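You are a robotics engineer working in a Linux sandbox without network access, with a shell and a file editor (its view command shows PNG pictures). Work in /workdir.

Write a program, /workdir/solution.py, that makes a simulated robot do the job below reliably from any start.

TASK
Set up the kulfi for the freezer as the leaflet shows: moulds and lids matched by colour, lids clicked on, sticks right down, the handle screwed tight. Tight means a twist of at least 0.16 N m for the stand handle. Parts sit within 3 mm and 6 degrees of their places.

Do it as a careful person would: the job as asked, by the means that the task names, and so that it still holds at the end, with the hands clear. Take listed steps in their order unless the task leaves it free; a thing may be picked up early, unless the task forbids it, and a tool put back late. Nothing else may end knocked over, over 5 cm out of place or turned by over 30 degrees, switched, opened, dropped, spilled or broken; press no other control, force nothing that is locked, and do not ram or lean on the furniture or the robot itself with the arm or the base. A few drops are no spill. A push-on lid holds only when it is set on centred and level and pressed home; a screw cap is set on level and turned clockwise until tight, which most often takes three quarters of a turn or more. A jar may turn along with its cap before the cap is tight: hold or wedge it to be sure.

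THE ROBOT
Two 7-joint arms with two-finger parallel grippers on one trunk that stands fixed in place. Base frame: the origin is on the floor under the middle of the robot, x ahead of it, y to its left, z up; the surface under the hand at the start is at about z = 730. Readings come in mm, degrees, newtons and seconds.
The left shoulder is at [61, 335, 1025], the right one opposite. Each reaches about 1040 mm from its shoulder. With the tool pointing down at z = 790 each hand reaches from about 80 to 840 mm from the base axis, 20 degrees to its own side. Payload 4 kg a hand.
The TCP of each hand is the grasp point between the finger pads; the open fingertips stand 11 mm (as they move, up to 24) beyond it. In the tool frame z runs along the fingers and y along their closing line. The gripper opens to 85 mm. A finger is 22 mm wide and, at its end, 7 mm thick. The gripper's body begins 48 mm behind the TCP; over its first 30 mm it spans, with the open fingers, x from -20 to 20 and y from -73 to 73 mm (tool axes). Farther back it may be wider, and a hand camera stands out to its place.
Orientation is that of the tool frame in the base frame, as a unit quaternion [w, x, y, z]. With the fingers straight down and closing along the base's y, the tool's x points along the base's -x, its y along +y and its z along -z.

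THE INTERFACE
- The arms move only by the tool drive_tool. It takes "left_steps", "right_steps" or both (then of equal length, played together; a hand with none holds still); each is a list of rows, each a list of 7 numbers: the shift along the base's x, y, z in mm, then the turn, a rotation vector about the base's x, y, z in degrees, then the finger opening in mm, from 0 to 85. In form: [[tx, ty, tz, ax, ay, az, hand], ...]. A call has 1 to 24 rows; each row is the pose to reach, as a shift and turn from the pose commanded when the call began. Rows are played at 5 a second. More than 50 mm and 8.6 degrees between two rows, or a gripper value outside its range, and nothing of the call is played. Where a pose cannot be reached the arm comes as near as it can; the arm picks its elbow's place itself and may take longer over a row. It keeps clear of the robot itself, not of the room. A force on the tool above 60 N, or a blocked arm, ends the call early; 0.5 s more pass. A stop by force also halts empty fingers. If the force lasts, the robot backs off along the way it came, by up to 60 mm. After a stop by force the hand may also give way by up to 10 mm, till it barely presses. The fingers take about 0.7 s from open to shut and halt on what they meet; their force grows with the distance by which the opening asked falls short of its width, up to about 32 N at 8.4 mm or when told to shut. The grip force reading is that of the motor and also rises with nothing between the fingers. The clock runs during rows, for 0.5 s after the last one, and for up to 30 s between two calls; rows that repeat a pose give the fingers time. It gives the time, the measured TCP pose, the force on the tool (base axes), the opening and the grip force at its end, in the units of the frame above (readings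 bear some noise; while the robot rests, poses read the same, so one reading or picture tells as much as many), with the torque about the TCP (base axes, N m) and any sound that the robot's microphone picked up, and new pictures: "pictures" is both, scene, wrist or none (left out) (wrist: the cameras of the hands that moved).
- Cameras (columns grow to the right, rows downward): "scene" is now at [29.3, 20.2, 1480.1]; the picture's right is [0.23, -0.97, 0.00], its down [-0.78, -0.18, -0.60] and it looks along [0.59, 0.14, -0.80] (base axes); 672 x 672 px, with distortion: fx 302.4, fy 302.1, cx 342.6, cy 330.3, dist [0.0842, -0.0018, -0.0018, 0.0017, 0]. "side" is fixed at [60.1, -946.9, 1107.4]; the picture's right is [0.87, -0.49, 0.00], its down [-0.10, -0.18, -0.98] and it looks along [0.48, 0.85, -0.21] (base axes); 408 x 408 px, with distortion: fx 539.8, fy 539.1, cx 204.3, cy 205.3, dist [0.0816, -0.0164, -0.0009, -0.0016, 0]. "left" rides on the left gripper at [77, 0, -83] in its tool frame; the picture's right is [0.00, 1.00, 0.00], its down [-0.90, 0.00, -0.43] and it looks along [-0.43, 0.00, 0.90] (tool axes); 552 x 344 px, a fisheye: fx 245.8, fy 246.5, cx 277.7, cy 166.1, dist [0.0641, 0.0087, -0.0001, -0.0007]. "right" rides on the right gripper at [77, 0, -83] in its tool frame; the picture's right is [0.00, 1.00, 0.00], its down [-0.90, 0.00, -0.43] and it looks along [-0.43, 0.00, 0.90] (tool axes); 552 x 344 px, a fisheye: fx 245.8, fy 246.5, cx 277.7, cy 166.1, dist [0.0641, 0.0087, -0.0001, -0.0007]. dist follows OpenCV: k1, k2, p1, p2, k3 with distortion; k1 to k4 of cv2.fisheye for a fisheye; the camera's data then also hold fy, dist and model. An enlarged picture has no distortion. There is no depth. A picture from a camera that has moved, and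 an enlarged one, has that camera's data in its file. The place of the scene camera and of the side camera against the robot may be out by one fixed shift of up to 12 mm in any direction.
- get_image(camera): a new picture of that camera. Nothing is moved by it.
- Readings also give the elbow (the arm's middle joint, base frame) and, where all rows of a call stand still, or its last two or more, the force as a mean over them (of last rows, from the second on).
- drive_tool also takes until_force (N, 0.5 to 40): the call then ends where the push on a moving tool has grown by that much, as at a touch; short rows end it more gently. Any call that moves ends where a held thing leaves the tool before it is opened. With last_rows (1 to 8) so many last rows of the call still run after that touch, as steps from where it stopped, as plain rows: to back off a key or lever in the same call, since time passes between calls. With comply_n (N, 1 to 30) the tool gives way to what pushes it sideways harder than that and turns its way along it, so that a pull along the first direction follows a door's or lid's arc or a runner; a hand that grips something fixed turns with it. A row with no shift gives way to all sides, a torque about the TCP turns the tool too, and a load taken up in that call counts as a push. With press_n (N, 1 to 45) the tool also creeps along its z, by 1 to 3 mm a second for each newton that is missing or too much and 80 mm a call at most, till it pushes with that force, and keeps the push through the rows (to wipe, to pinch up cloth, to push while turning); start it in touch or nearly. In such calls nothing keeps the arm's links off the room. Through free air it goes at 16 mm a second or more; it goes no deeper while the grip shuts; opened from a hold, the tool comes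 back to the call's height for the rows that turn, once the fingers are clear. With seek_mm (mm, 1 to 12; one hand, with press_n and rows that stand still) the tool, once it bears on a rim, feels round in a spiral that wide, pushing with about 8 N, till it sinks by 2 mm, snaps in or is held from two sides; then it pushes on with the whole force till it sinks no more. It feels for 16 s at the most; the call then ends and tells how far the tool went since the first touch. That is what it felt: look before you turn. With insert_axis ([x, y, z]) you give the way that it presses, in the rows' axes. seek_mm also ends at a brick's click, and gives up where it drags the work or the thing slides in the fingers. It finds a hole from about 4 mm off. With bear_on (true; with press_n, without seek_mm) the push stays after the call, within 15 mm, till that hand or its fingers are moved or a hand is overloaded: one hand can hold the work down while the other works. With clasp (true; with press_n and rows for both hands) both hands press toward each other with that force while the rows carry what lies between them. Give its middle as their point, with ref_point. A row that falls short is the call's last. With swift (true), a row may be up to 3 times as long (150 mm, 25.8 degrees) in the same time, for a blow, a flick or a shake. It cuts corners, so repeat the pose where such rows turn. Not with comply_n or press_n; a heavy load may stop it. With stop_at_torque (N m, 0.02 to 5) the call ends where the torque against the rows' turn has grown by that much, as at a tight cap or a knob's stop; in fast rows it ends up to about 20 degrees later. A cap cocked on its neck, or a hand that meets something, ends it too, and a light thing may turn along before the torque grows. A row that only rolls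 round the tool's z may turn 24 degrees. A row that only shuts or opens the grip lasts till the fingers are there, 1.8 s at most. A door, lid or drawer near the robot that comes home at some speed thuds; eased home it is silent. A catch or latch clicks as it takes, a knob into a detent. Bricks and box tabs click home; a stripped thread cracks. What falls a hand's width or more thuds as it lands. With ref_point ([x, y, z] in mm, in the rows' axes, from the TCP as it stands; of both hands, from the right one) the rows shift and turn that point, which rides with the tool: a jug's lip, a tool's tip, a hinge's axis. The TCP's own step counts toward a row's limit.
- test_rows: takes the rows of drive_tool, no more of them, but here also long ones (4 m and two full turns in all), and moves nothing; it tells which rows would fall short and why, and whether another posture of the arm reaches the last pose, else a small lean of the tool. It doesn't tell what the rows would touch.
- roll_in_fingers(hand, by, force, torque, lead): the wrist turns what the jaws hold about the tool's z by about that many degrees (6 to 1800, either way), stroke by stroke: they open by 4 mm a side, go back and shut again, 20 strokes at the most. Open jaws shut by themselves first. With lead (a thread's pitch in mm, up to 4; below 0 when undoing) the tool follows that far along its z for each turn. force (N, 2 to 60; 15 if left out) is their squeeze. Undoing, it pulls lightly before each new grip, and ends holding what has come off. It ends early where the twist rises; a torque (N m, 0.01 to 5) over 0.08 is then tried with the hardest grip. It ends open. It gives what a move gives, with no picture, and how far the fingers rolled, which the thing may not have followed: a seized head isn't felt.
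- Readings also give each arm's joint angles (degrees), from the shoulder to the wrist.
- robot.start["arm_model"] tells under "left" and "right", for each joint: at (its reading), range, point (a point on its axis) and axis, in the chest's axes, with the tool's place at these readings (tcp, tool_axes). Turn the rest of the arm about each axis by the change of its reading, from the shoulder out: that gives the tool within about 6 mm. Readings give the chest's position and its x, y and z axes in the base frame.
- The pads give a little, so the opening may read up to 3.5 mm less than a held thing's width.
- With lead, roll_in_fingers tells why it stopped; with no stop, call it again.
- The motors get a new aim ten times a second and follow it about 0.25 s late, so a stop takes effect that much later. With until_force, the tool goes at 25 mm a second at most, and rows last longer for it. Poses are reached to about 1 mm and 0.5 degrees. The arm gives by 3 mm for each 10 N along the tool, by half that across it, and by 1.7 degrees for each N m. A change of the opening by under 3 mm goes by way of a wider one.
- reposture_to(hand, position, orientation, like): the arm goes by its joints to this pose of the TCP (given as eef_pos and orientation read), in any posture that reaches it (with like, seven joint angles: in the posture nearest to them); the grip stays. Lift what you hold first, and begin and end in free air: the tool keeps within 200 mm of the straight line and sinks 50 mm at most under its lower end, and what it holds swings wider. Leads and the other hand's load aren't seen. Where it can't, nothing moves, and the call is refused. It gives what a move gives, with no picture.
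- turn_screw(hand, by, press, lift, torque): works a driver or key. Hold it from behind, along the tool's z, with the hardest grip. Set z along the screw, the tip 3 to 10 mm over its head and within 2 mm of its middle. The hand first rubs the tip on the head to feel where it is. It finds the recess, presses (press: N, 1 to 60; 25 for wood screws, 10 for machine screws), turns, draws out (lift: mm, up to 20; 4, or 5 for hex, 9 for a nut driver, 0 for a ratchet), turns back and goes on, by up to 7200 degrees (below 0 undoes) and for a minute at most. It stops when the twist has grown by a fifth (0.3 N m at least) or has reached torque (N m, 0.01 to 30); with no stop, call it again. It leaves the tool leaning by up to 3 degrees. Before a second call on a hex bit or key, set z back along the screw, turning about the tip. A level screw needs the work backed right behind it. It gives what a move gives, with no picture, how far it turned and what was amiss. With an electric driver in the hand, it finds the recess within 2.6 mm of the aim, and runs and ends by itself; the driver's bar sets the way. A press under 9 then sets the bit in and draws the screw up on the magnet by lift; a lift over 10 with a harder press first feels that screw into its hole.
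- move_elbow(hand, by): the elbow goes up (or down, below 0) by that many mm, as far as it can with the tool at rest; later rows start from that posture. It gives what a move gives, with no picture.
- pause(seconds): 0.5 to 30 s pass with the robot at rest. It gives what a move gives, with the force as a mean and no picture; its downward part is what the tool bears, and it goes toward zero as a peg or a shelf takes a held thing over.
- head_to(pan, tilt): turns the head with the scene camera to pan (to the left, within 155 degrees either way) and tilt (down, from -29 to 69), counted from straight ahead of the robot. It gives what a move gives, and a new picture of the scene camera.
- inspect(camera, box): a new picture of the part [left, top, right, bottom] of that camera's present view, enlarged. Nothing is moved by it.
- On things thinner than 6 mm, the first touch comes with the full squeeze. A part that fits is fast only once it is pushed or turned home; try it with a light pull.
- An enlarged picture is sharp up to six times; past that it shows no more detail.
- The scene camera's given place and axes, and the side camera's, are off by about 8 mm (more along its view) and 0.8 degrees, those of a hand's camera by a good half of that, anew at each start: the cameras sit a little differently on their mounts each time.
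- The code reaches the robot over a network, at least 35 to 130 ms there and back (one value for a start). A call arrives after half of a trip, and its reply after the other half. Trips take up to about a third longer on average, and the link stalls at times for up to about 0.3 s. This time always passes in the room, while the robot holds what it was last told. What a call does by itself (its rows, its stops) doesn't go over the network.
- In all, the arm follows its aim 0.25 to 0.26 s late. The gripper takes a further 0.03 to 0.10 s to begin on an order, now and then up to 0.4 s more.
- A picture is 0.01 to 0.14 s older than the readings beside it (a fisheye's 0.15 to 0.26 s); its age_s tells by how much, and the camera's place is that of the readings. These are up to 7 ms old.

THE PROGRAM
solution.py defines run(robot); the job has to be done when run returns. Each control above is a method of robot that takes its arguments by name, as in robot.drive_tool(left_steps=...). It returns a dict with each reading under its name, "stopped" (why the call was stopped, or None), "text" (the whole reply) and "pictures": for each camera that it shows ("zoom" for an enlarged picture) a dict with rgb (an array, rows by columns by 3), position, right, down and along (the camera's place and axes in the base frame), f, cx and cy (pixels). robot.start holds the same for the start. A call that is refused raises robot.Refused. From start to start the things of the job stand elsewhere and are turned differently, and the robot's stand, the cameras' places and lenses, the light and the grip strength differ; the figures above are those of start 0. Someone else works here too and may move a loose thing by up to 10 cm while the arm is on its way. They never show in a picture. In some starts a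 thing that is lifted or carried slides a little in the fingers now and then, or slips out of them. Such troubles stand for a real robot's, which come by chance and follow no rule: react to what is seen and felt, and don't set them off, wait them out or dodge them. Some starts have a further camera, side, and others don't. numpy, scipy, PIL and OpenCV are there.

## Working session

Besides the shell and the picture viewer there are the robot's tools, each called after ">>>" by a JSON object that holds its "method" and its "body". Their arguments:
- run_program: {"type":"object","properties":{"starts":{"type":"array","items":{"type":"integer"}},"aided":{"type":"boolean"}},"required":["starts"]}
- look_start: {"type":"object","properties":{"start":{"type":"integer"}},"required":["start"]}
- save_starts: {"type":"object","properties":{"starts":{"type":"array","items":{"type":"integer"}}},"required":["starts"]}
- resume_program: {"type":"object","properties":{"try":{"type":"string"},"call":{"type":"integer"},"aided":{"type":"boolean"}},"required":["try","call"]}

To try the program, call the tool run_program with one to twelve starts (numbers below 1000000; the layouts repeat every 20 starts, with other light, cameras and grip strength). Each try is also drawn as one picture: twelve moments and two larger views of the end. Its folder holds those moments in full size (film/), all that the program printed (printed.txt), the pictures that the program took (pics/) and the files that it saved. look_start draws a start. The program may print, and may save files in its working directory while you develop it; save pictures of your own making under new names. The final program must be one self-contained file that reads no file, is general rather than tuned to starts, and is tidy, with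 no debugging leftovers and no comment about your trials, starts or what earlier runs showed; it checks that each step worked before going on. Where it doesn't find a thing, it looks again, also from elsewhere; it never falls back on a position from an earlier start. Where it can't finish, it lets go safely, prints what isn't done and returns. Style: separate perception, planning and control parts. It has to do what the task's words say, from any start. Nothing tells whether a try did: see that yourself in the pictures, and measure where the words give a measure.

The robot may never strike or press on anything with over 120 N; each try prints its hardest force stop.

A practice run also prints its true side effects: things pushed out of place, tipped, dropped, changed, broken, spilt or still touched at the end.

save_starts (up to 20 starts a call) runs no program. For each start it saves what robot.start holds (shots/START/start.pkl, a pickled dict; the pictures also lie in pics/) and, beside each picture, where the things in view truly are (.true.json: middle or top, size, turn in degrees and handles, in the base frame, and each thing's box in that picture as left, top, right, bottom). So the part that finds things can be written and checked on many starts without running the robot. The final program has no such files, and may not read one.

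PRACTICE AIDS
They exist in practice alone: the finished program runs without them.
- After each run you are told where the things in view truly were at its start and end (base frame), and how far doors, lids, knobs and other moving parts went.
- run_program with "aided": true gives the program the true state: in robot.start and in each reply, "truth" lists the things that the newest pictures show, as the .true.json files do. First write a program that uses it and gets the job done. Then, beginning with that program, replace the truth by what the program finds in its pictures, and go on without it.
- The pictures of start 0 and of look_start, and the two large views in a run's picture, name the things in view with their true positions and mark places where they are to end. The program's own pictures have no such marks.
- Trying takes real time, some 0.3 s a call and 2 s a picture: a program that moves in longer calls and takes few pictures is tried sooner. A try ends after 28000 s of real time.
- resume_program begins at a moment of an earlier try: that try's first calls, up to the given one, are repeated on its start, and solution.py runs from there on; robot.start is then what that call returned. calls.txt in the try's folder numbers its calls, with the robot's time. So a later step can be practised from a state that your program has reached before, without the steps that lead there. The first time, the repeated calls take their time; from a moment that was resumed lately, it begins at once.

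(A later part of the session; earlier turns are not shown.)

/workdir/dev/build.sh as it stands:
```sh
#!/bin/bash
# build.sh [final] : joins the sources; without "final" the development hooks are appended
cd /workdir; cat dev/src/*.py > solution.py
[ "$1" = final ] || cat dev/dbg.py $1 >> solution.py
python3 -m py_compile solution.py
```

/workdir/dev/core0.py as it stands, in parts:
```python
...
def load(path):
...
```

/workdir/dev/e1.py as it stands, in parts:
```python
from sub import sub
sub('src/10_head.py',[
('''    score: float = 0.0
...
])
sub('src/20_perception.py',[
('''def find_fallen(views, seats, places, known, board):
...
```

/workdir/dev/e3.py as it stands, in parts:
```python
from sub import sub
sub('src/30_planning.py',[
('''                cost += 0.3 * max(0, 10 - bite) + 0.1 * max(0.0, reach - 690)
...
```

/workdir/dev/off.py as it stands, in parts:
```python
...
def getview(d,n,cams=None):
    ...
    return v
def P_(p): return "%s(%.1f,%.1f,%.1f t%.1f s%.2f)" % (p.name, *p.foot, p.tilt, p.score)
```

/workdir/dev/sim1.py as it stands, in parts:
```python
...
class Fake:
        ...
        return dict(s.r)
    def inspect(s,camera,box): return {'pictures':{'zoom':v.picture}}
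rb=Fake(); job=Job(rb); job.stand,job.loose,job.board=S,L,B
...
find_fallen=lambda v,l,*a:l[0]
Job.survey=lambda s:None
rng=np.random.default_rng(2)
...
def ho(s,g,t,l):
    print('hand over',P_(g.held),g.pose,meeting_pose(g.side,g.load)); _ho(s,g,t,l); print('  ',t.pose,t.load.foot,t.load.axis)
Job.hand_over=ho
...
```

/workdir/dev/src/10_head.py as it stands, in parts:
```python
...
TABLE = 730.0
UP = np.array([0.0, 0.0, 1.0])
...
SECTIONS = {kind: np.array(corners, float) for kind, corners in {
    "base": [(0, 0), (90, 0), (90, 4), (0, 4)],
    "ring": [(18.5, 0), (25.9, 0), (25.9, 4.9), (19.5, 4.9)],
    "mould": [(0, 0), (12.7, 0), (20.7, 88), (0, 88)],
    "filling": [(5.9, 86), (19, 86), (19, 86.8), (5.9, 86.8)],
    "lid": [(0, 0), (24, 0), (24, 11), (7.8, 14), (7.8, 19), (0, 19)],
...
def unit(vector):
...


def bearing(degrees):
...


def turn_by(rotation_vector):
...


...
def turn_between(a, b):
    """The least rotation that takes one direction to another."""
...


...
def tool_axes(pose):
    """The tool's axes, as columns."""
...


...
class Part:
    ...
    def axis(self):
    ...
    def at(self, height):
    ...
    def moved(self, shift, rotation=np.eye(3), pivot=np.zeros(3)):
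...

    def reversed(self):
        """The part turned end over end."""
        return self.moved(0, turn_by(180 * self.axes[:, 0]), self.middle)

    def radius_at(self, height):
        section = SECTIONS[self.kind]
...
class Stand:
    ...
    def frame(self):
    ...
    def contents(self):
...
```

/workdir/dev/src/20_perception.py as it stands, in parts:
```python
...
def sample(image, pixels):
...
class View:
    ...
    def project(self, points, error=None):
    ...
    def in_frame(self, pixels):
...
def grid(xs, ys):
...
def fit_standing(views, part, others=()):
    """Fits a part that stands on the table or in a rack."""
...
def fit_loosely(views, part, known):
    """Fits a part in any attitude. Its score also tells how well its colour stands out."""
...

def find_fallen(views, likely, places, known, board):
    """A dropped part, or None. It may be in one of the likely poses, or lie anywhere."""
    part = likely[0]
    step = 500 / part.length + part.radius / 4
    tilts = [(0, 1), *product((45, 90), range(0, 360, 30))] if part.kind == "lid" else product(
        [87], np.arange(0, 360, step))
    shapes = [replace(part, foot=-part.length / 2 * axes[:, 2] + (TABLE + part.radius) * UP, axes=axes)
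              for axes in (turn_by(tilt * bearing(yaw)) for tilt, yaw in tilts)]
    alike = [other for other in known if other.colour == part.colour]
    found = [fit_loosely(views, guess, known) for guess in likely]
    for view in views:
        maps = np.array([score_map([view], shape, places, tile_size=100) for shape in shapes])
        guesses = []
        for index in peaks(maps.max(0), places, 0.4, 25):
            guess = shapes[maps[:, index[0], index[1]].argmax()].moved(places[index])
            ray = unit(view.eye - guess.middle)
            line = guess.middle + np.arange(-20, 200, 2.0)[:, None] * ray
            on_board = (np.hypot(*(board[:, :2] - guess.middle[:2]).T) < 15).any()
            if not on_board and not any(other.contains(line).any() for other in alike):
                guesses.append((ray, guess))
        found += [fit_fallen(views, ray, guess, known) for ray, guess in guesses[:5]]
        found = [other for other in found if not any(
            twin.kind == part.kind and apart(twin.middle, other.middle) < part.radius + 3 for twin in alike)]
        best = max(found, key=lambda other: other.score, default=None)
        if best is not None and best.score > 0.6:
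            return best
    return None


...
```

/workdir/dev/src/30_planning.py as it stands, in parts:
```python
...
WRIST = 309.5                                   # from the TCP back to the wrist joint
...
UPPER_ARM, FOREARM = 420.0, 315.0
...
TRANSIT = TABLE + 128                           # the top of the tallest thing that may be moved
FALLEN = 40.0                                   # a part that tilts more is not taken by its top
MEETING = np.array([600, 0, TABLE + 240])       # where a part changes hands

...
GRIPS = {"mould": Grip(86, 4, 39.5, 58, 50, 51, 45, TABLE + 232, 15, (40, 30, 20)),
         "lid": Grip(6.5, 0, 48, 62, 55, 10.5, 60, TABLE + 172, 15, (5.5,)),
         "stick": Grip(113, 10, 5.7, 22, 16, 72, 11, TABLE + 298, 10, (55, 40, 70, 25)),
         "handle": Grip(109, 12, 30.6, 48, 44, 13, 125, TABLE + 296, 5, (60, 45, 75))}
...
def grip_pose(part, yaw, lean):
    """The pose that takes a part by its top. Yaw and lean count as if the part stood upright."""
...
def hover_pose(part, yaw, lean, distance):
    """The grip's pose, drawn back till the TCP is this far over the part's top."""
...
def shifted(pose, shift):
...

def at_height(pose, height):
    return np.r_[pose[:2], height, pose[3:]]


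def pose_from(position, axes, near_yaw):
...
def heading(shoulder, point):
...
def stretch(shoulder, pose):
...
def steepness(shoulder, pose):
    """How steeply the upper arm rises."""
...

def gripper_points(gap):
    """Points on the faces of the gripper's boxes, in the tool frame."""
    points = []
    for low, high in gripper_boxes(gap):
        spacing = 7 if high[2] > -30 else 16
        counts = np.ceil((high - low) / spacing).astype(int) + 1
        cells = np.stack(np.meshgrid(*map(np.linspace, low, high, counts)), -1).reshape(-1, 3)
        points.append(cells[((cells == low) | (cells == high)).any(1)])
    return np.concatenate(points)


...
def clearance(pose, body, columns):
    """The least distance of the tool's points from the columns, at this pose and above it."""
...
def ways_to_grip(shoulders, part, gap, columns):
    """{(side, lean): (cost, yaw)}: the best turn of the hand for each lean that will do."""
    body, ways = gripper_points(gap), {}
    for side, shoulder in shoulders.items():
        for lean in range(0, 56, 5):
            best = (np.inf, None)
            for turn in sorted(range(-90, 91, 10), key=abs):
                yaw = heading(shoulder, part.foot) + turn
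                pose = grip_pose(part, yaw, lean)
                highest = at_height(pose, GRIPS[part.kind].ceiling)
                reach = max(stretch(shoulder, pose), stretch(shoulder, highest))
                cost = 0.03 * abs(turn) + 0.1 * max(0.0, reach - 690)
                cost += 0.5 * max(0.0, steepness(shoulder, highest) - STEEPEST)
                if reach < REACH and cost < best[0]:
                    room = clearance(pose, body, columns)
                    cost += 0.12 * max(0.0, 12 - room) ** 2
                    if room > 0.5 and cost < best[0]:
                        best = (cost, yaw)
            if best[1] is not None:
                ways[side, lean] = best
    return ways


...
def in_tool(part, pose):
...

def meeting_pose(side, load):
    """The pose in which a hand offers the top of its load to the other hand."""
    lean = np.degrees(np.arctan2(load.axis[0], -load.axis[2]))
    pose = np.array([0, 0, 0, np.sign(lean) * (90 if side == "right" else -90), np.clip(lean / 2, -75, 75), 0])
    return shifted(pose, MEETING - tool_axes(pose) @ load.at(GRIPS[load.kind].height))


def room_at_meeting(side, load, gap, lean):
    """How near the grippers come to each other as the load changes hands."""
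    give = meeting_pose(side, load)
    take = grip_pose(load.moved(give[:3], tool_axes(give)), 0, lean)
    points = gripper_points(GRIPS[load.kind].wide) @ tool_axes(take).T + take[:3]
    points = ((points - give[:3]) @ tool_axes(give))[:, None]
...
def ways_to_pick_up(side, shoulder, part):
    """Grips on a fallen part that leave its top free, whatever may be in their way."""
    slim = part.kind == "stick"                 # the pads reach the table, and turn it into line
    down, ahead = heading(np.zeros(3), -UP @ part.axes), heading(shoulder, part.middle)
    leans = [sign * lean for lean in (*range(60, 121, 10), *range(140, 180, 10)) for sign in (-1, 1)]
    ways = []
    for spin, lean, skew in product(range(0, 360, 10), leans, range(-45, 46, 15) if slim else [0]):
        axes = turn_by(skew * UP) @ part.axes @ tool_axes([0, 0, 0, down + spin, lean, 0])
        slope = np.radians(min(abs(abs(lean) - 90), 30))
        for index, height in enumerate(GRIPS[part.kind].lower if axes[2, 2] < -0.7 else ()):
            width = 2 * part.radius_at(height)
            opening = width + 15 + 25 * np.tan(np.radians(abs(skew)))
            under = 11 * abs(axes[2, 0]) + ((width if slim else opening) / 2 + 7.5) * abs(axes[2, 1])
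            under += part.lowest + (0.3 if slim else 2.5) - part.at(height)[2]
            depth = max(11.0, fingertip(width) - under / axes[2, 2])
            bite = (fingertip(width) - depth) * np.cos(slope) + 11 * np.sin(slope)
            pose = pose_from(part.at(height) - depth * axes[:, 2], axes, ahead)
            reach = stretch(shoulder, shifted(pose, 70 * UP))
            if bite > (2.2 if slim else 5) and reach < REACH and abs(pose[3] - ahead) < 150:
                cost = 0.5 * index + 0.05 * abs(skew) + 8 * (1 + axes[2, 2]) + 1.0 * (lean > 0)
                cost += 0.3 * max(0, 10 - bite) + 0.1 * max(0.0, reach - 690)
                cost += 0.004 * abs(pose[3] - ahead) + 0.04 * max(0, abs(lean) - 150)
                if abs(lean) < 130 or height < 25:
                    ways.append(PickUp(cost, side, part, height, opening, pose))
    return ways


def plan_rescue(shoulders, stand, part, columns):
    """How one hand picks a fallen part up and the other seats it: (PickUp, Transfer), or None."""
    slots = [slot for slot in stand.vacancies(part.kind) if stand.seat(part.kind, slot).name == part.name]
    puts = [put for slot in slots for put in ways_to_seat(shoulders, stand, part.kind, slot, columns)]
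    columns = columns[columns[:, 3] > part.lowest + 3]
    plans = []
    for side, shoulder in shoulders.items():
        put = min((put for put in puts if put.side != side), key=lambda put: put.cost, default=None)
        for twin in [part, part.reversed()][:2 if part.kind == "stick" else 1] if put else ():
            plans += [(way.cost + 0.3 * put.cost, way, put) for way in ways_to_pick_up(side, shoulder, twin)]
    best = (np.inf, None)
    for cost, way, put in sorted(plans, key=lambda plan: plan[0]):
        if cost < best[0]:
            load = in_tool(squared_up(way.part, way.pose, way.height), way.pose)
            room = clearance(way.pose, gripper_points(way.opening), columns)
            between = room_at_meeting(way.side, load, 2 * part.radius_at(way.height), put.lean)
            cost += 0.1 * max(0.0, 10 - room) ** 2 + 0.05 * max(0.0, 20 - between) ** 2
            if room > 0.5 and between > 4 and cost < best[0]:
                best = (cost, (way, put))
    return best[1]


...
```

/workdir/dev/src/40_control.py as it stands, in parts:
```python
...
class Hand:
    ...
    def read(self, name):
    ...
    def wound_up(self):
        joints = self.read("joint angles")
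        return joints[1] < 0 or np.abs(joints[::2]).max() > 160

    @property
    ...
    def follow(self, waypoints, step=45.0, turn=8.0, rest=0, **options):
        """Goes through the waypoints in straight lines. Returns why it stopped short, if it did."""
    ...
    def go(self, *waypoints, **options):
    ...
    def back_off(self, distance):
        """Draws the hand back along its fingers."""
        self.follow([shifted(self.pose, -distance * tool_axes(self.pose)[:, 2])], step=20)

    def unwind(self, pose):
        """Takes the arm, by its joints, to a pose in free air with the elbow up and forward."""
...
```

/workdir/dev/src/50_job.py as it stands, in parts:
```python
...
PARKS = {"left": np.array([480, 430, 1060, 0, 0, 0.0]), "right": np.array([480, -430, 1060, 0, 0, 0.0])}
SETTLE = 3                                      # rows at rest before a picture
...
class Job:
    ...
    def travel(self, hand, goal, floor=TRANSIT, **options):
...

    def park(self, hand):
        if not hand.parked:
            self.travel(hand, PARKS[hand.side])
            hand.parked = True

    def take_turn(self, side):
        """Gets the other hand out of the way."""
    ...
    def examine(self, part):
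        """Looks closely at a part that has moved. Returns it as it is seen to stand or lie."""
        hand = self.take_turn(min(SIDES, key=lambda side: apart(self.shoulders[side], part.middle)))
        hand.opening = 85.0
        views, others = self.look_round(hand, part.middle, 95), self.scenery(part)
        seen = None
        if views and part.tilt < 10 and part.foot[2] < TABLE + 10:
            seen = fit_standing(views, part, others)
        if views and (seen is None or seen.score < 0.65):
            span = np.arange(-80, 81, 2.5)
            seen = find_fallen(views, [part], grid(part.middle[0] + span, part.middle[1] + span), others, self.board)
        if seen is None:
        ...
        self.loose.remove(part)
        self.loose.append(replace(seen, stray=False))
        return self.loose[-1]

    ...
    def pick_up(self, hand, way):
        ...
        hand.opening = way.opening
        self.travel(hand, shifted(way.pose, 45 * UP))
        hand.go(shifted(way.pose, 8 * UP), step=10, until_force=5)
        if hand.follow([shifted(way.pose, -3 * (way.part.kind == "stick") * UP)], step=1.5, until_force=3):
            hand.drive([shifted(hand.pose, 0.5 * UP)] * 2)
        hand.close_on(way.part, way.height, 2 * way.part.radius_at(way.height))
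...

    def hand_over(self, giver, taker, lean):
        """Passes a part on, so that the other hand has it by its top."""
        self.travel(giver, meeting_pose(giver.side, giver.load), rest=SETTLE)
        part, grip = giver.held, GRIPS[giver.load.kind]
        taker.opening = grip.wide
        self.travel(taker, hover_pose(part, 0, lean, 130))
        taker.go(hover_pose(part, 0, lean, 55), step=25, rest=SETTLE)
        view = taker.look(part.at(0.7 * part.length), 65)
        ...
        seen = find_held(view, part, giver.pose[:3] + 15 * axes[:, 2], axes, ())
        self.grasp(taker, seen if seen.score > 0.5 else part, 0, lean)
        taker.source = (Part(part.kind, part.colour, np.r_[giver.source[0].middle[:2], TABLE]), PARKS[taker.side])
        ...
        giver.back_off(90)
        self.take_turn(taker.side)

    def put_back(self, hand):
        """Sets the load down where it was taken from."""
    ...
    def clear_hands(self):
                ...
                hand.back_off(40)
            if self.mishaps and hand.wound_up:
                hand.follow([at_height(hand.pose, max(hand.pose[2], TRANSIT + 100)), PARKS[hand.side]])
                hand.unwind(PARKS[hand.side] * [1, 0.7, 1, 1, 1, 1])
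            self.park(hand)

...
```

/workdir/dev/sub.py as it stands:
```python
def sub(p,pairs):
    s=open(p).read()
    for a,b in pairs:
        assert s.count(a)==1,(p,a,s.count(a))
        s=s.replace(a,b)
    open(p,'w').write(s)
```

```bash
cd /workdir/dev; grep "drive r" ../runs/026_start9/log.txt | sed 's/ miss.*elb / /; s/{.*}//' | cut -c1-130 | awk 'NR<50' | sed 's/  */ /g'
```

```text
 5.4 drive r 24 -> [ 479.3 -430. 1060.8 0.2 0.1 0.2] [-13 16 0 83 0 79 14]
 6.2 drive r 1 -> [ 480.5 -429.7 1060.6 -0.2 0.1 0.2] [-13 16 0 83 0 79 13]
 46.1 drive r 13 -> [ 630.6 -250.1 1089.4 -0.1 7.9 -0.2] [ 7 31 -2 56 3 84 -9]
 48.8 drive r 10 -> [ 599.3 -159.9 1110.2 0.1 27.8 0.2] [ 21 16 -2 81 13 56 -28]
 51.7 drive r 10 -> [ 619.9 -32.7 1081.1 -0.1 8. -0.5] [ 28 43 -4 36 7 93 -30]
 57.3 drive r 24 -> [626.6 194.2 956.5 114.2 8.2 -23.7] [ 35 53 -22 46 23 57 59]
 58.1 drive r 1 -> [626.1 195.1 956.7 114.2 8.2 -23.7] [ 35 53 -22 46 23 58 59]
 62.4 drive r 18 -> [640. 195.1 919.6 42.5 24.9 0.1] [ 38 55 -10 47 10 53 -4]
 66.7 drive r 18 -> [638. 180.3 956.9 -29.3 8.4 23.7] [ 41 51 1 47 -2 55 -67]
 100.8 drive r 17 -> [ 480.3 -428.8 1061.9 -0.1 -0. 0. ] [-15 17 -2 83 0 79 12]
 132.0 drive r 13 -> [ 628.5 -249. 1088.7 -0.2 7.9 0.1] [ 5 31 -5 56 4 84 -10]
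 134.7 drive r 10 -> [ 599.1 -162. 1109.6 0.3 28.2 -0.1] [ 19 16 -4 82 14 56 -28]
 137.7 drive r 11 -> [ 620.4 -29.7 1079.6 -0.1 8.3 -0.2] [ 28 43 -6 36 9 93 -31]
 171.2 drive r 14 -> [ 479.2 -430.6 1059.1 0.1 0.1 -0. ] [-15 16 -1 84 0 79 13]
 217.3 drive r 14 -> [ 599.7 -181.1 1086.9 0.1 7.9 -0. ] [ 13 29 -6 60 5 82 -18]
 220.0 drive r 10 -> [ 569.7 -88.1 1110.2 0.3 27.9 -0.1] [ 29 17 -4 80 19 60 -40]
 223.0 drive r 10 -> [ 590.2 38.7 1080.4 0. 8.3 -0.1] [ 35 46 -7 30 10 96 -38]
 256.7 drive r 15 -> [ 480.7 -429.5 1060.7 0.1 0.1 -0. ] [-14 17 -1 83 0 79 13]
 294.8 drive r 15 -> [ 597.1 -100.9 1052.1 -23.8 18.4 54.1] [-22 23 -35 108 -70 27 39]
 296.7 drive r 6 -> [ 600. -42.3 1005.1 -23.8 18.4 54.1] [-17 32 -41 110 -93 13 62]
 299.8 drive r 7 -> [598.1 0.7 971.2 -23.4 18.9 53.2] [ -2 33 -29 110 -117 16 82]
 301.5 drive r 1 -> [598. -0.2 970.9 -23.4 18.9 53.1] [ -2 33 -29 110 -117 16 82]
 313.1 drive r 22 -> [653.6 147.8 945.7 39. 30.1 0.2] [ 14 62 -67 59 -108 -60 146]
 315.6 drive r 7 -> [689.4 175.6 896.5 38.9 29.8 0.4] [ 20 69 -66 48 -107 -60 152]
 317.0 drive r 4 -> [688.4 174.4 878.6 38.8 29.2 0.6] [ 19 70 -65 49 -107 -58 151]
 320.7 drive r 15 -> [687.5 175. 822.3 38.8 29.7 0.6] [ 19 74 -63 53 -103 -53 147] stopped in row 15 (right hand): 
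 321.7 drive r 1 -> [688. 173.7 822.1 39. 29.4 0.2] [ 19 74 -62 53 -103 -53 147]
 322.9 drive r 2 -> [688.7 171.4 857.5 39.2 28.9 -0.2] [ 19 71 -64 50 -106 -57 150]
 330.6 drive r 19 -> [ 479.2 -430. 1057.7 0.1 0.1 0.1] [ -57 40 -85 82 -139 -92 155]
 391.6 drive r 13 -> [ 627.7 -251.5 1087.5 -0.1 8. 0. ] [ -18 45 -73 56 -130 -95 144]
 394.3 drive r 10 -> [ 599.9 -158.2 1109.8 0.3 28. 0. ] [ -19 33 -75 80 -124 -74 123]
 397.2 drive r 10 -> [ 619.1 -30.9 1079.3 0. 8.1 0. ] [ 14 52 -65 36 -125 -101 133]
 430.7 drive r 14 -> [ 479.5 -431.4 1057.9 0. 0.2 -0.1] [ -57 41 -87 82 -138 -93 154]
 467.0 drive r 14 -> [ 600.7 -180.3 1088.9 0.1 8. -0. ] [ -12 44 -73 58 -130 -95 136]
 469.7 drive r 10 -> [ 569. -88.7 1109.7 0.1 28.2 -0. ] [ -7 33 -73 79 -122 -77 114]
 472.8 drive r 10 -> [ 591.6 41.5 1081.3 -0. 8. 0.2] [ 25 54 -63 27 -122 -105 130]
 506.7 drive r 16 -> [769.3 -89. 796.7 19.2 25. 0.2] [ -4 71 -60 64 -104 -52 141]
 508.0 drive r 2 -> [752.4 -93.8 834.5 19.2 25.1 0.2] [ -6 67 -62 68 -106 -54 140]
 511.8 drive r 16 -> [ 478.6 -430.7 1059.4 -0.1 -0.1 -0.2] [ -57 39 -84 82 -140 -92 156]
 526.0 drive r 11 -> [ 601. -319.4 1088.4 -0.3 7.6 0. ] [ -30 43 -76 63 -133 -93 148]
 528.7 drive r 10 -> [ 570.4 -229.2 1107.7 0.3 27.8 -0.1] [ -37 28 -82 89 -130 -67 129]
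 531.5 drive r 10 -> [ 589.6 -99.3 1081.7 0.2 8.3 -0.2] [ 0 45 -67 55 -131 -95 130]
 564.9 drive r 21 -> [ 682.5 -103.8 1021.5 45.1 7.5 -9.7] [ 2 67 -101 46 -88 -107 175] right hand out of reach, a
 565.8 drive r 2 -> [ 680.9 -104.6 1027. 45.1 7.5 -9.7] [ 2 66 -101 45 -88 -107 175] right hand out of reach, ap
 568.1 drive r 9 -> [ 478.2 -430.7 1061.3 0.1 0.5 0.2] [ -56 52 -102 82 -126 -104 144]
 582.7 drive r 5 -> [ 479.4 -432.1 1057.9 -0.3 -0.2 -0. ] [-16 17 -4 83 1 79 12]
```

```bash
cd /workdir/dev; cat > e4.py <<'E'
from sub import sub
sub('src/10_head.py',[
('''    def reversed(self):
        """The part turned end over end."""
        return self.moved(0, turn_by(180 * self.axes[:, 0]), self.middle)
''','''    def reversed(self):
        """The part turned end over end, about the middle of its widest stretch."""
        radii, heights = SECTIONS[self.kind].T
        return self.moved(0, turn_by(180 * self.axes[:, 0]), self.at(heights[radii == self.radius].mean()))
'''),
])
sub('src/20_perception.py',[
('''def find_fallen(views, likely''','''def right_way_round(views, lid, known):
    """A lid's outline is much the same from both sides, but its hollow has a bright rim."""
    lid = lid if lid.axis[2] > 0 else lid.reversed()
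    circle = np.array([bearing(angle) for angle in range(0, 360, 10)]) @ lid.axes.T
    rim, hollow = (np.array([sample(view.rgb, view.project(lid.at(11) + radius * circle)).mean(1)
                             for view in views]) for radius in (22.5, 18.5))
    return fit_loosely(views, lid.reversed() if np.median(rim / (hollow + 1)) > 1.12 else lid, known)


def find_fallen(views, likely'''),
])
E
python3 e4.py; cat > t14.py <<'E'
exec(open('off.py').read())
for run,ns in (('026_start2',(31,32,33)),('026_start9',(43,44,45))):
    vs=[getview(run,n) for n in ns]; v=vs[0]
    known=[*v.stand.frame(),*v.stand.contents(),*v.loose]
    for p in v.loose:
        if p.kind!='lid' or not all(w.in_frame(w.project(p.middle)) for w in vs): continue
        others=[o for o in known if o is not p]
        a=fit_standing(vs,p,others); b=fit_loosely(vs,p,others)
        if p.stray: b=find_fallen(vs,[p],grid(p.foot[0]+np.arange(-80,81,2.5),p.foot[1]+np.arange(-80,81,2.5)),others,v.k['job']['board'])
        lid=b if b.axis[2]>0 else b.reversed()
        circle = np.array([bearing(angle) for angle in range(0, 360, 10)]) @ lid.axes.T
        rim, hollow = (np.array([sample(view.rgb, view.project(lid.at(11) + radius * circle)).mean(1) for view in vs]) for radius in (22.5, 18.5))
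        print(run,P_(p),p.stray,'\n  ',P_(a),P_(b),np.median(rim/(hollow+1)),P_(right_way_round(vs,b,others)))
E
python3 t14.py; grep "drive l" ../runs/026_start9/log.txt | sed 's/ miss.*elb / /; s/{.*}//; s/  */ /g' | awk '$1>190 && $1<310' | cut -c1-110 | grep -v " 11[01][0-9]\.\| 108[0-9]\."
```

```text
026_start2 green lid(664.6,-0.6,730.4 t0.0 s0.77) True 
   green lid(664.7,-1.5,730.5 t0.0 s0.42) green lid(663.8,-2.9,738.8 t7.6 s0.85) 2.144211 green lid(663.0,-2.6,749.7 t177.8 s0.92)
026_start2 pink lid(627.7,-71.5,731.1 t0.0 s0.94) False 
   pink lid(627.9,-71.4,731.0 t0.0 s0.83) pink lid(627.9,-71.2,731.9 t1.7 s0.92) 0.9197656 pink lid(627.9,-71.2,731.9 t2.2 s0.92)
026_start9 orange lid(743.5,143.4,731.3 t0.0 s0.81) True 
   orange lid(741.6,143.3,732.9 t0.0 s0.47) orange lid(741.3,142.3,738.8 t1.7 s0.93) 1.9177666 orange lid(741.5,142.6,750.0 t177.0 s0.93)
026_start9 pink lid(757.2,78.6,730.3 t0.0 s0.96) False 
   pink lid(756.4,78.5,730.9 t0.0 s0.82) pink lid(756.5,78.5,731.7 t2.2 s0.91) 0.9547181 pink lid(756.5,78.5,731.7 t2.4 s0.91)
 191.8 drive l 24 -> [596.8 358.3 918.4 59.8 1.9 -39. ] [-42 30 -33 114 -45 14 0]
 194.0 drive l 7 -> [597.6 359.7 819.4 77. 2. -45. ] [-50 58 -56 127 -30 -36 -14]
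 196.4 drive l 4 -> [598.1 359.8 787.7 77. 2.2 -44.9] [-49 63 -54 127 -26 -40 -15] stopped in row 4 (left hand
 197.4 drive l 2 -> [569.6 365.5 816. 77.1 2.1 -45. ] [-53 58 -56 132 -27 -39 -16]
 202.5 drive l 22 -> [ 479.7 428.3 1059.3 0. -0.1 0. ] [-32 19 -26 83 8 80 5]
 213.9 drive l 10 -> [ 481.4 430.9 1060.4 -0. 0.1 0.1] [-29 18 -22 82 7 79 6]
 260.8 drive l 17 -> [594.6 350.6 975.1 70.6 1.7 -4.7] [ -7 30 -7 79 4 65 -71]
 264.9 drive l 17 -> [580.2 339.9 933.3 0.6 10.2 -0.2] [-16 29 -23 92 15 50 -12]
 269.1 drive l 17 -> [596.5 332.7 972.9 -69.5 1.9 4.7] [-24 37 -42 78 26 69 49]
 279.3 drive l 24 -> [609.9 342.7 896.7 87.6 7. -0. ] [ 3 39 1 77 7 62 -93]
 280.5 drive l 2 -> [610.4 343. 817.9 87.5 7. -0. ] [ 3 45 2 82 7 52 -93]
 282.5 drive l 4 -> [610.3 342.5 781.6 87.5 7. -0. ] [ 4 48 2 83 6 47 -94]
 284.3 drive l 6 -> [609.4 343.3 775. 87.2 7. -0.2] [ 3 49 2 84 7 46 -94]
 285.5 drive l 1 -> [609.1 343.1 775. 87. 7. 0. ] [ 3 49 2 84 7 46 -94]
 287.1 drive l 5 -> [609.7 343.2 805.1 87. 7. -0.1] [ 3 46 1 83 7 50 -94]
 291.2 drive l 17 -> [600.2 45.6 946.7 90.4 -49.8 0.3] [-10 46 -27 82 -38 53 -75]
 302.5 drive l 1 -> [600.3 45.9 946.9 90.3 -49.8 0.2] [-10 46 -27 82 -38 53 -75]
 304.1 drive l 5 -> [ 600.7 114.5 1005.7 90.3 -49.8 0.2] [-17 41 -27 78 -35 64 -77]
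 307.8 drive l 15 -> [ 480.9 430.4 1060.6 -0.2 -0. 0.1] [-36 20 -32 82 10 80 3]
```

```bash
cd /workdir/dev; cat > e5.py <<'E'
from sub import sub
sub('src/20_perception.py',[
('> 1.12 else lid','> 1.3 else lid'),
('''        if best is not None and best.score > 0.6:
            return best
''','''        if best is not None and best.score > 0.6:
            return right_way_round(views, best, known) if part.kind == "lid" and abs(best.axis[2]) > 0.5 else best
'''),
])
sub('src/30_planning.py',[
('MEETING = np.array([600, 0, TABLE + 240])','MEETING = np.array([580, 0, TABLE + 240])'),
('''def gripper_points(gap):''','''def wrist_bend(shoulder, pose):
    """How far the tool is turned down or aside from the forearm. Near 0 the wrist flips round."""
    fingers = tool_axes(pose)[:, 2]
    wrist, rise = pose[:3] - WRIST * fingers, np.radians(steepness(shoulder, pose))
    outward = bearing(heading(shoulder, wrist))
    forearm = unit(wrist - shoulder - UPPER_ARM * (np.cos(rise) * outward + np.sin(rise) * UP))
    hinge = np.cross(UP, outward)
    down = np.arctan2(np.cross(forearm, fingers) @ hinge, forearm @ fingers)
    return float(np.degrees(down + 0.7 * abs(fingers @ hinge)))


def gripper_points(gap):'''),
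('sorted(range(-90, 91, 10), key=abs)','sorted(range(-130, 131, 10), key=abs)'),
('''                cost = 0.03 * abs(turn) + 0.1 * max(0.0, reach - 690)
''','''                cost = 0.03 * abs(turn) + 0.3 * max(0, abs(turn) - 90) + 0.1 * max(0.0, reach - 690)
'''),
('''def meeting_pose(side, load):
    """The pose in which a hand offers the top of its load to the other hand."""
    lean = np.degrees(np.arctan2(load.axis[0], -load.axis[2]))
    pose = np.array([0, 0, 0, np.sign(lean) * (90 if side == "right" else -90), np.clip(lean / 2, -75, 75), 0])
    return shifted(pose, MEETING - tool_axes(pose) @ load.at(GRIPS[load.kind].height))


def room_at_meeting(side, load, gap, lean):
    """How near the grippers come to each other as the load changes hands."""
    give = meeting_pose(side, load)
    take = grip_pose(load.moved(give[:3], tool_axes(give)), 0, lean)
''','''def plan_meeting(side, load, lean):
    """The pose in which a hand offers its load, and the yaw at which the other hand takes it.

    The two tools form a V with their fingers crosswise, tipped back to make up for the lean.
    """
    angle = np.degrees(np.arctan2(load.axis[0], -load.axis[2]))
    yaw = np.sign(angle) * (90 if side == "right" else -90)
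    tipped = turn_by([0, 0.8 * lean * np.cos(np.radians(angle / 2)) ** 0.5, 0])
    axes = tipped @ tool_axes([0, 0, 0, yaw, np.clip(angle / 2, -72, 72), 0])
    pose = pose_from(MEETING - axes @ load.at(GRIPS[load.kind].height), axes, yaw)
    return pose, heading(np.zeros(3), tipped[:, 0] @ turn_between(UP, axes @ load.axis))


def room_at_meeting(side, load, gap, lean):
    """How near the grippers come to each other as the load changes hands."""
    give, yaw = plan_meeting(side, load, lean)
    take = grip_pose(load.moved(give[:3], tool_axes(give)), yaw, lean)
'''),
('''            reach = stretch(shoulder, shifted(pose, 70 * UP))
''','''            reach = stretch(shoulder, shifted(pose, 70 * UP - 50 * axes[:, 2]))
'''),
('''                cost += 0.004 * abs(pose[3] - ahead) + 0.04 * max(0, abs(lean) - 150)
''','''                cost += 0.004 * abs(pose[3] - ahead) + 0.04 * max(0, abs(lean) - 150)
                cost += 0.15 * max(0.0, 30 - wrist_bend(shoulder, pose))
'''),
('''            room = clearance(way.pose, gripper_points(way.opening), columns)
''','''            room = min(clearance(backed(way.pose, distance), gripper_points(way.opening), columns)
                       for distance in (0, 25, 50))
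'''),
('''def at_height(pose, height):''','''def backed(pose, distance):
    return shifted(pose, -distance * tool_axes(pose)[:, 2])


def at_height(pose, height):'''),
('''shifted(pose, 70 * UP - 50 * axes[:, 2])''','''shifted(backed(pose, 50), 70 * UP)'''),
])
sub('src/40_control.py',[
('''        return joints[1] < 0 or np.abs(joints[::2]).max() > 160
''','''        return min(joints[1], joints[5]) < 0 or np.abs(joints[[0, 2, 4]]).max() > 75
'''),
('''        self.follow([shifted(self.pose, -distance * tool_axes(self.pose)[:, 2])], step=20)
''','''        self.follow([backed(self.pose, distance)], step=20)
'''),
])
sub('src/50_job.py',[
('''    def park(self, hand):
        if not hand.parked:
            self.travel(hand, PARKS[hand.side])
            hand.parked = True
''','''    def straighten(self, hand, pose):
        """Goes to a pose in free air, and sees that the arm has its usual posture there."""
        try:
            self.travel(hand, pose)
        except Trouble:
            if not hand.wound_up or hand.pose[2] < TRANSIT + 100:
                raise
        if hand.wound_up:
            hand.unwind(pose)

    def park(self, hand):
        if not hand.parked:
            self.straighten(hand, PARKS[hand.side])
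            hand.parked = True
'''),
('''        self.loose.append(replace(seen, stray=False))
''','''        self.loose.append(replace(seen, stray=True))
'''),
('''        self.travel(hand, shifted(way.pose, 45 * UP))
        hand.go(shifted(way.pose, 8 * UP), step=10, until_force=5)
        if hand.follow([shifted(way.pose, -3 * (way.part.kind == "stick") * UP)], step=1.5, until_force=3):
''','''        self.travel(hand, backed(way.pose, 50))
        hand.go(backed(way.pose, 8), step=10, until_force=5)
        if hand.follow([backed(way.pose, -3 if way.part.kind == "stick" else 0)], step=1.5, until_force=3):
'''),
('''        self.travel(giver, meeting_pose(giver.side, giver.load), rest=SETTLE)
''','''        offer, yaw = plan_meeting(giver.side, giver.load, lean)
        self.travel(giver, offer, rest=SETTLE)
'''),
('hover_pose(part, 0, lean, 130)','hover_pose(part, yaw, lean, 130)'),
('hover_pose(part, 0, lean, 55)','hover_pose(part, yaw, lean, 55)'),
('else part, 0, lean)','else part, yaw, lean)'),
('''        self.take_turn(taker.side)
''','''        self.take_turn(taker.side)
        self.straighten(taker, PARKS[taker.side] * [1.1, 0.3, 1, 1, 1, 1])
'''),
('''            if self.mishaps and hand.wound_up:
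                hand.follow([at_height(hand.pose, max(hand.pose[2], TRANSIT + 100)), PARKS[hand.side]])
                hand.unwind(PARKS[hand.side] * [1, 0.7, 1, 1, 1, 1])
''',''),
])
E
python3 e5.py
sed -i 's/meeting_pose(g.side,g.load)/plan_meeting(g.side,g.load,l)/' sim1.py; sed -i 's/^    def inspect/    def reposture_to(s,**k): return {}\n    def inspect/' sim1.py; sed -i 's/^Job.survey=/Hand.wound_up=False\nJob.survey=/' sim1.py; python3 sim1.py
cat > t15.py <<'E'
exec(open('off.py').read())
sh={'left':np.array([61,335,1025.]),'right':np.array([61,-335,1025.])}
for kind,h,angs in (('stick',55,(-120,-90,-60,60,90,120)),('lid',5.5,(-170,-140,140,170))):
  for a in angs:
    for lean in (10,30,50):
        p=Part(kind,'straw',np.zeros(3)); pose=np.array([0,0,h,0,a,0.]); pose=backed(pose,12); load=in_tool(p,pose)
        g,yaw=plan_meeting('left',load,lean); held=load.moved(g[:3],tool_axes(g)); t=grip_pose(held,yaw,lean); t2=hover_pose(held,yaw,lean,130)
        print(kind,a,lean,g.round(),t.round(),'stretch',round(stretch(sh['left'],g)),round(stretch(sh['right'],t)),'bend',round(wrist_bend(sh['left'],g)),round(wrist_bend(sh['right'],t)),round(wrist_bend(sh['right'],t2)),'perp %.2f'%(tool_axes(g)[:,1]@tool_axes(t)[:,1]))
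E
python3 t15.py; grep -h " drive " ../runs/025_start{28,29,30}/log.txt ../runs/023_start{23,24}/log.txt | sed 's/.*elb \[//; s/\].*//' | python3 -c "
import sys,numpy as np
J=np.array([[float(x) for x in l.split()] for l in sys.stdin if len(l.split())==7]); print(np.percentile(J,[0,1,50,99,100],axis=0))"; for r in 025_start28 025_start29 025_start30 025_start31 026_start2; do grep " drive " ../runs/$r/log.txt | grep -m2 -E "\[ ?4[78][0-9]\.[0-9]? +-?4[23][0-9]" | sed 's/ miss.*elb / /' | cut -c1-120; done
```

```text
19
hand over green mould(680.6,414.7,772.6 t84.8 s0.89) [717.28 417.35 787.64   4.18  15.2    0.  ] (array([573.92,  44.26, 948.86, -71.78,  47.41, -24.09]), -7.515546149588835)
   [ 528. -129. 1060.    0.   -0.    0.] [-36.35   0.    81.94] [ 0.42 -0.   -0.91]
hand over green lid(681.8,-234.5,779.3 t178.0 s0.95) [ 679.49 -234.85  785.66    7.39   11.97    0.35] (array([ 580.24,  -12.55,  973.89, -100.77,  -71.67,  -11.33]), 4.074942377508866)
   [ 528.  129. 1060.    0.   -0.    0.] [-4.68 -0.   24.86] [ 0.26 -0.   -0.97]
hand over stick(457.0,-187.4,763.0 t90.0 s0.88) [ 504.35 -167.21  782.69 -156.88  -10.     -0.  ] (array([573.25,  59.75, 946.52, 108.22, -47.41,  24.09]), -7.51554614958885)
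   [ 528. -129. 1060.    0.   -0.    0.] [-47.76   0.   112.41] [ 0.42 -0.   -0.91]
hand over handle(548.3,10.3,771.0 t87.5 s0.86) [579.33 -37.26 787.99 123.09 -12.5    0.  ] (array([ 576.31,  -48.79,  948.26, -101.26,  -49.05,  -14.77]), 4.494556860024408)
   [ 528.  129. 1060.    0.   -0.    0.] [-28.21  -0.   117.29] [ 0.26 -0.   -0.97]
Done.
257 1882
stick -120 10 [578.  61. 947. 100. -60.  11.] [579.  -9. 975.  -9.  -1.  60.] stretch 537 495 bend 86 54 86 perp -0.00
stick -120 30 [573.  61. 948. 117. -56.  31.] [576.  -8. 976. -26.  -1.  56.] stretch 562 436 bend 100 24 54 perp -0.00
stick -120 50 [569.  61. 950. 129. -50.  47.] [575.  -6. 976. -42.   2.  50.] stretch 585 414 bend 114 7 32 perp -0.00
stick -90 10 [576.  49. 938.  97. -45.   9.] [579.  -7. 977.  -7.   0.  45.] stretch 560 531 bend 84 64 89 perp -0.00
stick -90 30 [569.  49. 939. 109. -42.  27.] [577.  -6. 977. -21.   2.  42.] stretch 599 494 bend 103 44 70 perp 0.00
stick -90 50 [562.  49. 943. 119. -36.  43.] [576.  -5. 978. -33.   5.  36.] stretch 634 483 bend 121 31 55 perp -0.00
stick -60 10 [575.  35. 930.  94. -30.   9.] [579.  -5. 979.  -5.   1.  30.] stretch 593 575 bend 83 70 93 perp -0.00
stick -60 30 [565.  35. 933. 102. -28.  25.] [578.  -4. 979. -15.   4.  28.] stretch 642 551 bend 107 58 82 perp 0.00
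stick -60 50 [556.  35. 938. 109. -23.  41.] [577.  -3. 979. -23.   8.  24.] stretch 685 544 bend 130 48 71 perp 0.00
stick 60 10 [575.  35. 930. -86.  30.  -9.] [579.  -5. 979.  -5.   1.  30.] stretch 593 575 bend 83 70 93 perp 0.00
stick 60 30 [565.  35. 933. -78.  28. -25.] [578.  -4. 979. -15.   4.  28.] stretch 642 551 bend 107 58 82 perp -0.00
stick 60 50 [556.  35. 938. -71.  23. -41.] [577.  -3. 979. -23.   8.  24.] stretch 685 544 bend 130 48 71 perp -0.00
stick 90 10 [576.  49. 938. -83.  45.  -9.] [579.  -7. 977.  -7.   0.  45.] stretch 560 531 bend 84 64 89 perp 0.00
stick 90 30 [569.  49. 939. -71.  42. -27.] [577.  -6. 977. -21.   2.  42.] stretch 599 494 bend 103 44 70 perp 0.00
stick 90 50 [562.  49. 943. -61.  36. -43.] [576.  -5. 978. -33.   5.  36.] stretch 634 483 bend 121 31 55 perp 0.00
stick 120 10 [578.  61. 947. -80.  60. -11.] [579.  -9. 975.  -9.  -1.  60.] stretch 537 495 bend 86 54 86 perp -0.00
stick 120 30 [573.  61. 948. -63.  56. -31.] [576.  -7. 976. -26.  -1.  56.] stretch 562 436 bend 100 24 54 perp 0.00
stick 120 50 [569.  61. 950. -51.  50. -47.] [575.  -6. 976. -42.   2.  50.] stretch 585 414 bend 114 7 32 perp 0.00
lid -170 10 [580.  12. 974.  97. -72.   8.] [579. -18. 968. -10.  -4.  97.] stretch 526 473 bend 73 -65 217 perp -0.00
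lid -170 30 [580.  12. 974. 111. -71.  22.] [576. -19. 968. -30. -10.  93.] stretch 534 368 bend 79 -61 -61 perp -0.00
lid -170 50 [581.  12. 974. 122. -69.  34.] [570. -17. 970. -51. -14.  86.] stretch 542 299 bend 85 -78 -71 perp 0.00
lid -140 10 [580.  12. 974. 103. -69.  13.] [579. -17. 976.  -9.  -1.  70.] stretch 532 478 bend 77 43 85 perp -0.00
lid -140 30 [581.  12. 974. 124. -66.  36.] [578. -18. 977. -28.  -3.  66.] stretch 549 402 bend 88 7 36 perp -0.00
lid -140 50 [581.  12. 973. 137. -60.  52.] [573. -16. 979. -46.  -1.  60.] stretch 565 365 bend 100 -13 10 perp -0.00
lid 140 10 [580.  12. 974. -77.  69. -13.] [579. -17. 976.  -9.  -1.  70.] stretch 532 478 bend 77 43 85 perp -0.00
lid 140 30 [581.  12. 974. -56.  66. -36.] [578. -18. 977. -28.  -3.  66.] stretch 549 402 bend 88 7 36 perp 0.00
lid 140 50 [581.  12. 973. -43.  60. -52.] [573. -16. 979. -46.  -1.  60.] stretch 565 365 bend 100 -13 10 perp 0.00
lid 170 10 [580.  12. 974. -83.  72.  -8.] [579. -18. 968. -10.  -4.  97.] stretch 526 473 bend 73 -65 217 perp -0.00
lid 170 30 [580.  12. 974. -69.  71. -22.] [576. -19. 968. -30. -10.  93.] stretch 534 368 bend 79 -61 -61 perp -0.00
lid 170 50 [581.  12. 974. -58.  69. -34.] [570. -17. 970. -51. -14.  86.] stretch 542 299 bend 85 -78 -71 perp 0.00
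[[-42.    14.   -43.    31.   -54.    10.   -77.  ]
 [-33.    15.08 -42.    37.   -47.    15.   -68.  ]
 [  6.    47.   -12.    67.    10.    53.    -5.  ]
 [ 40.    69.    63.92 108.    44.92  90.   101.  ]
 [ 43.    79.    72.   117.    55.    95.   105.  ]]
   6.7  drive r 3  -> [ 481.7 -429.8 1061.5    0.    -0.     0. ] [-3 17 13 83 -4 79 17]
  46.9  drive l 13  -> [ 479.3  431.6 1060.6   -0.1   -0.1   -0. ] [-23  17 -13  83   4  79   9]
   5.4  drive r 24  -> [ 481.1 -428.8 1059.7    0.    -0.3    0.1] [-13  17   0  83   0  79  13]
   6.4  drive r 2  -> [ 479.9 -428.9 1059.6    0.2   -0.3    0. ] [-13  17   0  83   0  79  13]
   5.5  drive r 24  -> [ 480.6 -430.2 1060.3   -0.1   -0.1   -0.2] [-33  19 -28  82   9  80   4]
   6.5  drive r 2  -> [ 480.6 -430.1 1060.3    0.1   -0.1   -0.2] [-33  19 -28  82   9  80   4]
   5.5  drive r 24  -> [ 481.5 -422.4 1057.5    7.3    0.2    0.2] [-22  17 -13  83   4  78  16]
   6.7  drive r 3  -> [ 480.6 -430.2 1060.2   -0.2   -0.1   -0.2] [-22  17 -12  83   3  79   9]
   5.4  drive r 24  -> [ 480.2 -429.8 1060.    -0.1    0.    -0.1] [ 6 17 28 84 -8 80 21]
   6.2  drive r 1  -> [ 480.3 -430.  1060.1   -0.1    0.    -0.1] [ 6 17 28 84 -8 80 21]
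```

```bash
cd /workdir/dev; cat > e6.py <<'E'
from sub import sub
sub('src/30_planning.py',[
('''MEETING = np.array([580, 0, TABLE + 240])       # where a part changes hands
''','''MEETING = np.array([575, 0, TABLE + 240])       # about where a part changes hands
'''),
('''    pose = pose_from(MEETING - axes @ load.at(GRIPS[load.kind].height), axes, yaw)
''','''    meeting = MEETING + [2 * lean * min(1.0, (angle / 120) ** 2), 0, 0]
    pose = pose_from(meeting - axes @ load.at(GRIPS[load.kind].height), axes, yaw)
'''),
])
E
python3 e6.py; python3 sim1.py | tail -2; sed -i 's/^_SCRIPT = .*/_SCRIPT = ["-mould", "-mould", "lid!", "lid", "stick", "stick", "handle"]/' hook_drop.py; ./build.sh dev/hook_drop.py
```

```text
Done.
257 1882
```

>>> {"method": "run_program", "body": {"starts": [5,16], "aided": true}}

```text
start 5: the program ran to its end; ended at 661 s after 213 calls; force stops 0; side effects: none; picture: runs/027_start5/film.png
truly, at the start (base frame, mm): kulfi stand middle [697.0, 81.0, 764.0], turned -94.0 degrees; green kulfi mould middle [739.0, 378.0, 774.0], turned -12.0 degrees; kulfi stick middle [543.0, -39.0, 798.0], turned -89.0 degrees; orange kulfi mould middle [555.0, 220.0, 779.0], turned -85.0 degrees; kulfi stick middle [544.0, -75.0, 798.0], turned -89.0 degrees; pink kulfi mould middle [600.0, 461.0, 774.0], turned 126.0 degrees; kulfi stick middle [544.0, -111.0, 798.0], turned -89.0 degrees; green kulfi mould middle [549.0, 298.0, 779.0], turned -85.0 degrees; kulfi stick middle [545.0, -147.0, 798.0], turned -89.0 degrees; orange kulfi mould middle [645.0, 227.0, 779.0], turned -85.0 degrees; kulfi stick middle [545.0, -183.0, 798.0], turned -89.0 degrees; pink kulfi mould middle [737.0, 498.0, 774.0], turned 51.0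 degrees; kulfi stick middle [546.0, -219.0, 798.0], turned -89.0 degrees; green mould lid middle [668.0, -226.0, 739.0], turned -59.0 degrees; orange mould lid middle [650.0, -142.0, 739.0], turned -173.0 degrees; pink mould lid middle [763.0, -65.0, 739.0], turned 175.0 degrees
truly, at the end (base frame, mm): kulfi stand middle [697.0, 82.0, 764.0], turned -94.0 degrees; green kulfi mould middle [692.0, 18.0, 779.0], turned -42.0 degrees; kulfi stick middle [666.0, -14.0, 733.0], turned -123.0 degrees; orange kulfi mould middle [643.0, 117.0, 779.0], turned -96.0 degrees; kulfi stick middle [544.0, -75.0, 798.0], turned -89.0 degrees; pink kulfi mould middle [600.0, 461.0, 774.0], turned 126.0 degrees; kulfi stick middle [544.0, -111.0, 798.0], turned -89.0 degrees; green kulfi mould middle [549.0, 298.0, 779.0], turned -85.0 degrees; kulfi stick middle [545.0, -147.0, 798.0], turned -89.0 degrees; orange kulfi mould middle [645.0, 227.0, 779.0], turned -85.0 degrees; kulfi stick middle [545.0, -183.0, 798.0], turned -89.0 degrees; pink kulfi mould middle [737.0, 498.0, 774.0], turned 51.0 degrees; kulfi stick middle [546.0, -219.0, 798.0], turned -89.0 degrees; green mould lid middle [692.0, 18.0, 823.0], turned -47.0 degrees; orange mould lid middle [643.0, 117.0, 823.0], turned 77.0 degrees; pink mould lid middle [763.0, -65.0, 739.0], turned 175.0 degrees
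Mishap: dropped for the test
Mishap: dropped for the test
Mishap: dropped for the test
Mishap: the stick cannot be made out
Mishap: the stick cannot be made out
Mishap: the stick cannot be made out
Not done: 6 x stick, 1 x green mould, 2 x pink mould, 1 x orange mould, 1 x green lid, 2 x pink lid, 1 x orange lid, 1 x handle

start 16: the program ran to its end; ended at 994 s after 310 calls; force stops 0; side effects: none; picture: runs/027_start16/film.png
truly, at the start (base frame, mm): kulfi stand middle [605.0, 244.0, 764.0], turned 5.0 degrees; green kulfi mould middle [710.0, 432.0, 774.0], turned -45.0 degrees; kulfi stick middle [540.0, 69.0, 798.0], turned -88.0 degrees; orange kulfi mould middle [537.0, 411.0, 779.0], turned -94.0 degrees; kulfi stick middle [541.0, 34.0, 798.0], turned -88.0 degrees; pink kulfi mould middle [547.0, 567.0, 779.0], turned -94.0 degrees; kulfi stick middle [543.0, -3.0, 798.0], turned -88.0 degrees; green kulfi mould middle [542.0, 489.0, 779.0], turned -94.0 degrees; kulfi stick middle [544.0, -38.0, 798.0], turned -88.0 degrees; orange kulfi mould middle [627.0, 405.0, 779.0], turned -94.0 degrees; kulfi stick middle [545.0, -74.0, 798.0], turned -88.0 degrees; pink kulfi mould middle [677.0, 635.0, 774.0], turned 157.0 degrees; kulfi stick middle [546.0, -110.0, 798.0], turned -88.0 degrees; green mould lid middle [690.0, -74.0, 739.0], turned -108.0 degrees; orange mould lid middle [641.0, 0.0, 739.0], turned -175.0 degrees; pink mould lid middle [757.0, 92.0, 739.0], turned -10.0 degrees
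truly, at the end (base frame, mm): kulfi stand middle [605.0, 244.0, 764.0], turned 5.0 degrees; green kulfi mould middle [542.0, 239.0, 779.0], turned -65.0 degrees; kulfi stick middle [639.0, 42.0, 733.0], turned 51.0 degrees; orange kulfi mould middle [632.0, 300.0, 779.0], turned -106.0 degrees; kulfi stick middle [543.0, 33.0, 798.0], turned -89.0 degrees; pink kulfi mould middle [547.0, 567.0, 779.0], turned -94.0 degrees; kulfi stick middle [544.0, -3.0, 798.0], turned -89.0 degrees; green kulfi mould middle [542.0, 489.0, 779.0], turned -94.0 degrees; kulfi stick middle [545.0, -39.0, 798.0], turned -89.0 degrees; orange kulfi mould middle [627.0, 405.0, 779.0], turned -94.0 degrees; kulfi stick middle [546.0, -75.0, 798.0], turned -89.0 degrees; pink kulfi mould middle [677.0, 635.0, 774.0], turned 157.0 degrees; kulfi stick middle [632.0, 299.0, 822.0], turned -176.0 degrees; green mould lid middle [542.0, 239.0, 823.0], turned -142.0 degrees; orange mould lid middle [641.0, 2.0, 739.0], turned -175.0 degrees; pink mould lid middle [757.0, 92.0, 739.0], turned -10.0 degrees
Mishap: dropped for the test
Mishap: dropped for the test
Mishap: dropped for the test
Mishap: the stick cannot be made out
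Mishap: the stick cannot be made out
Mishap: dropped for the test
Mishap: the stick cannot be made out
Mishap: the stick cannot be made out
Mishap: the stick cannot be made out
Not done: 5 x stick, 1 x green mould, 2 x pink mould, 1 x orange mould, 1 x green lid, 2 x pink lid, 1 x orange lid, 1 x handle
```

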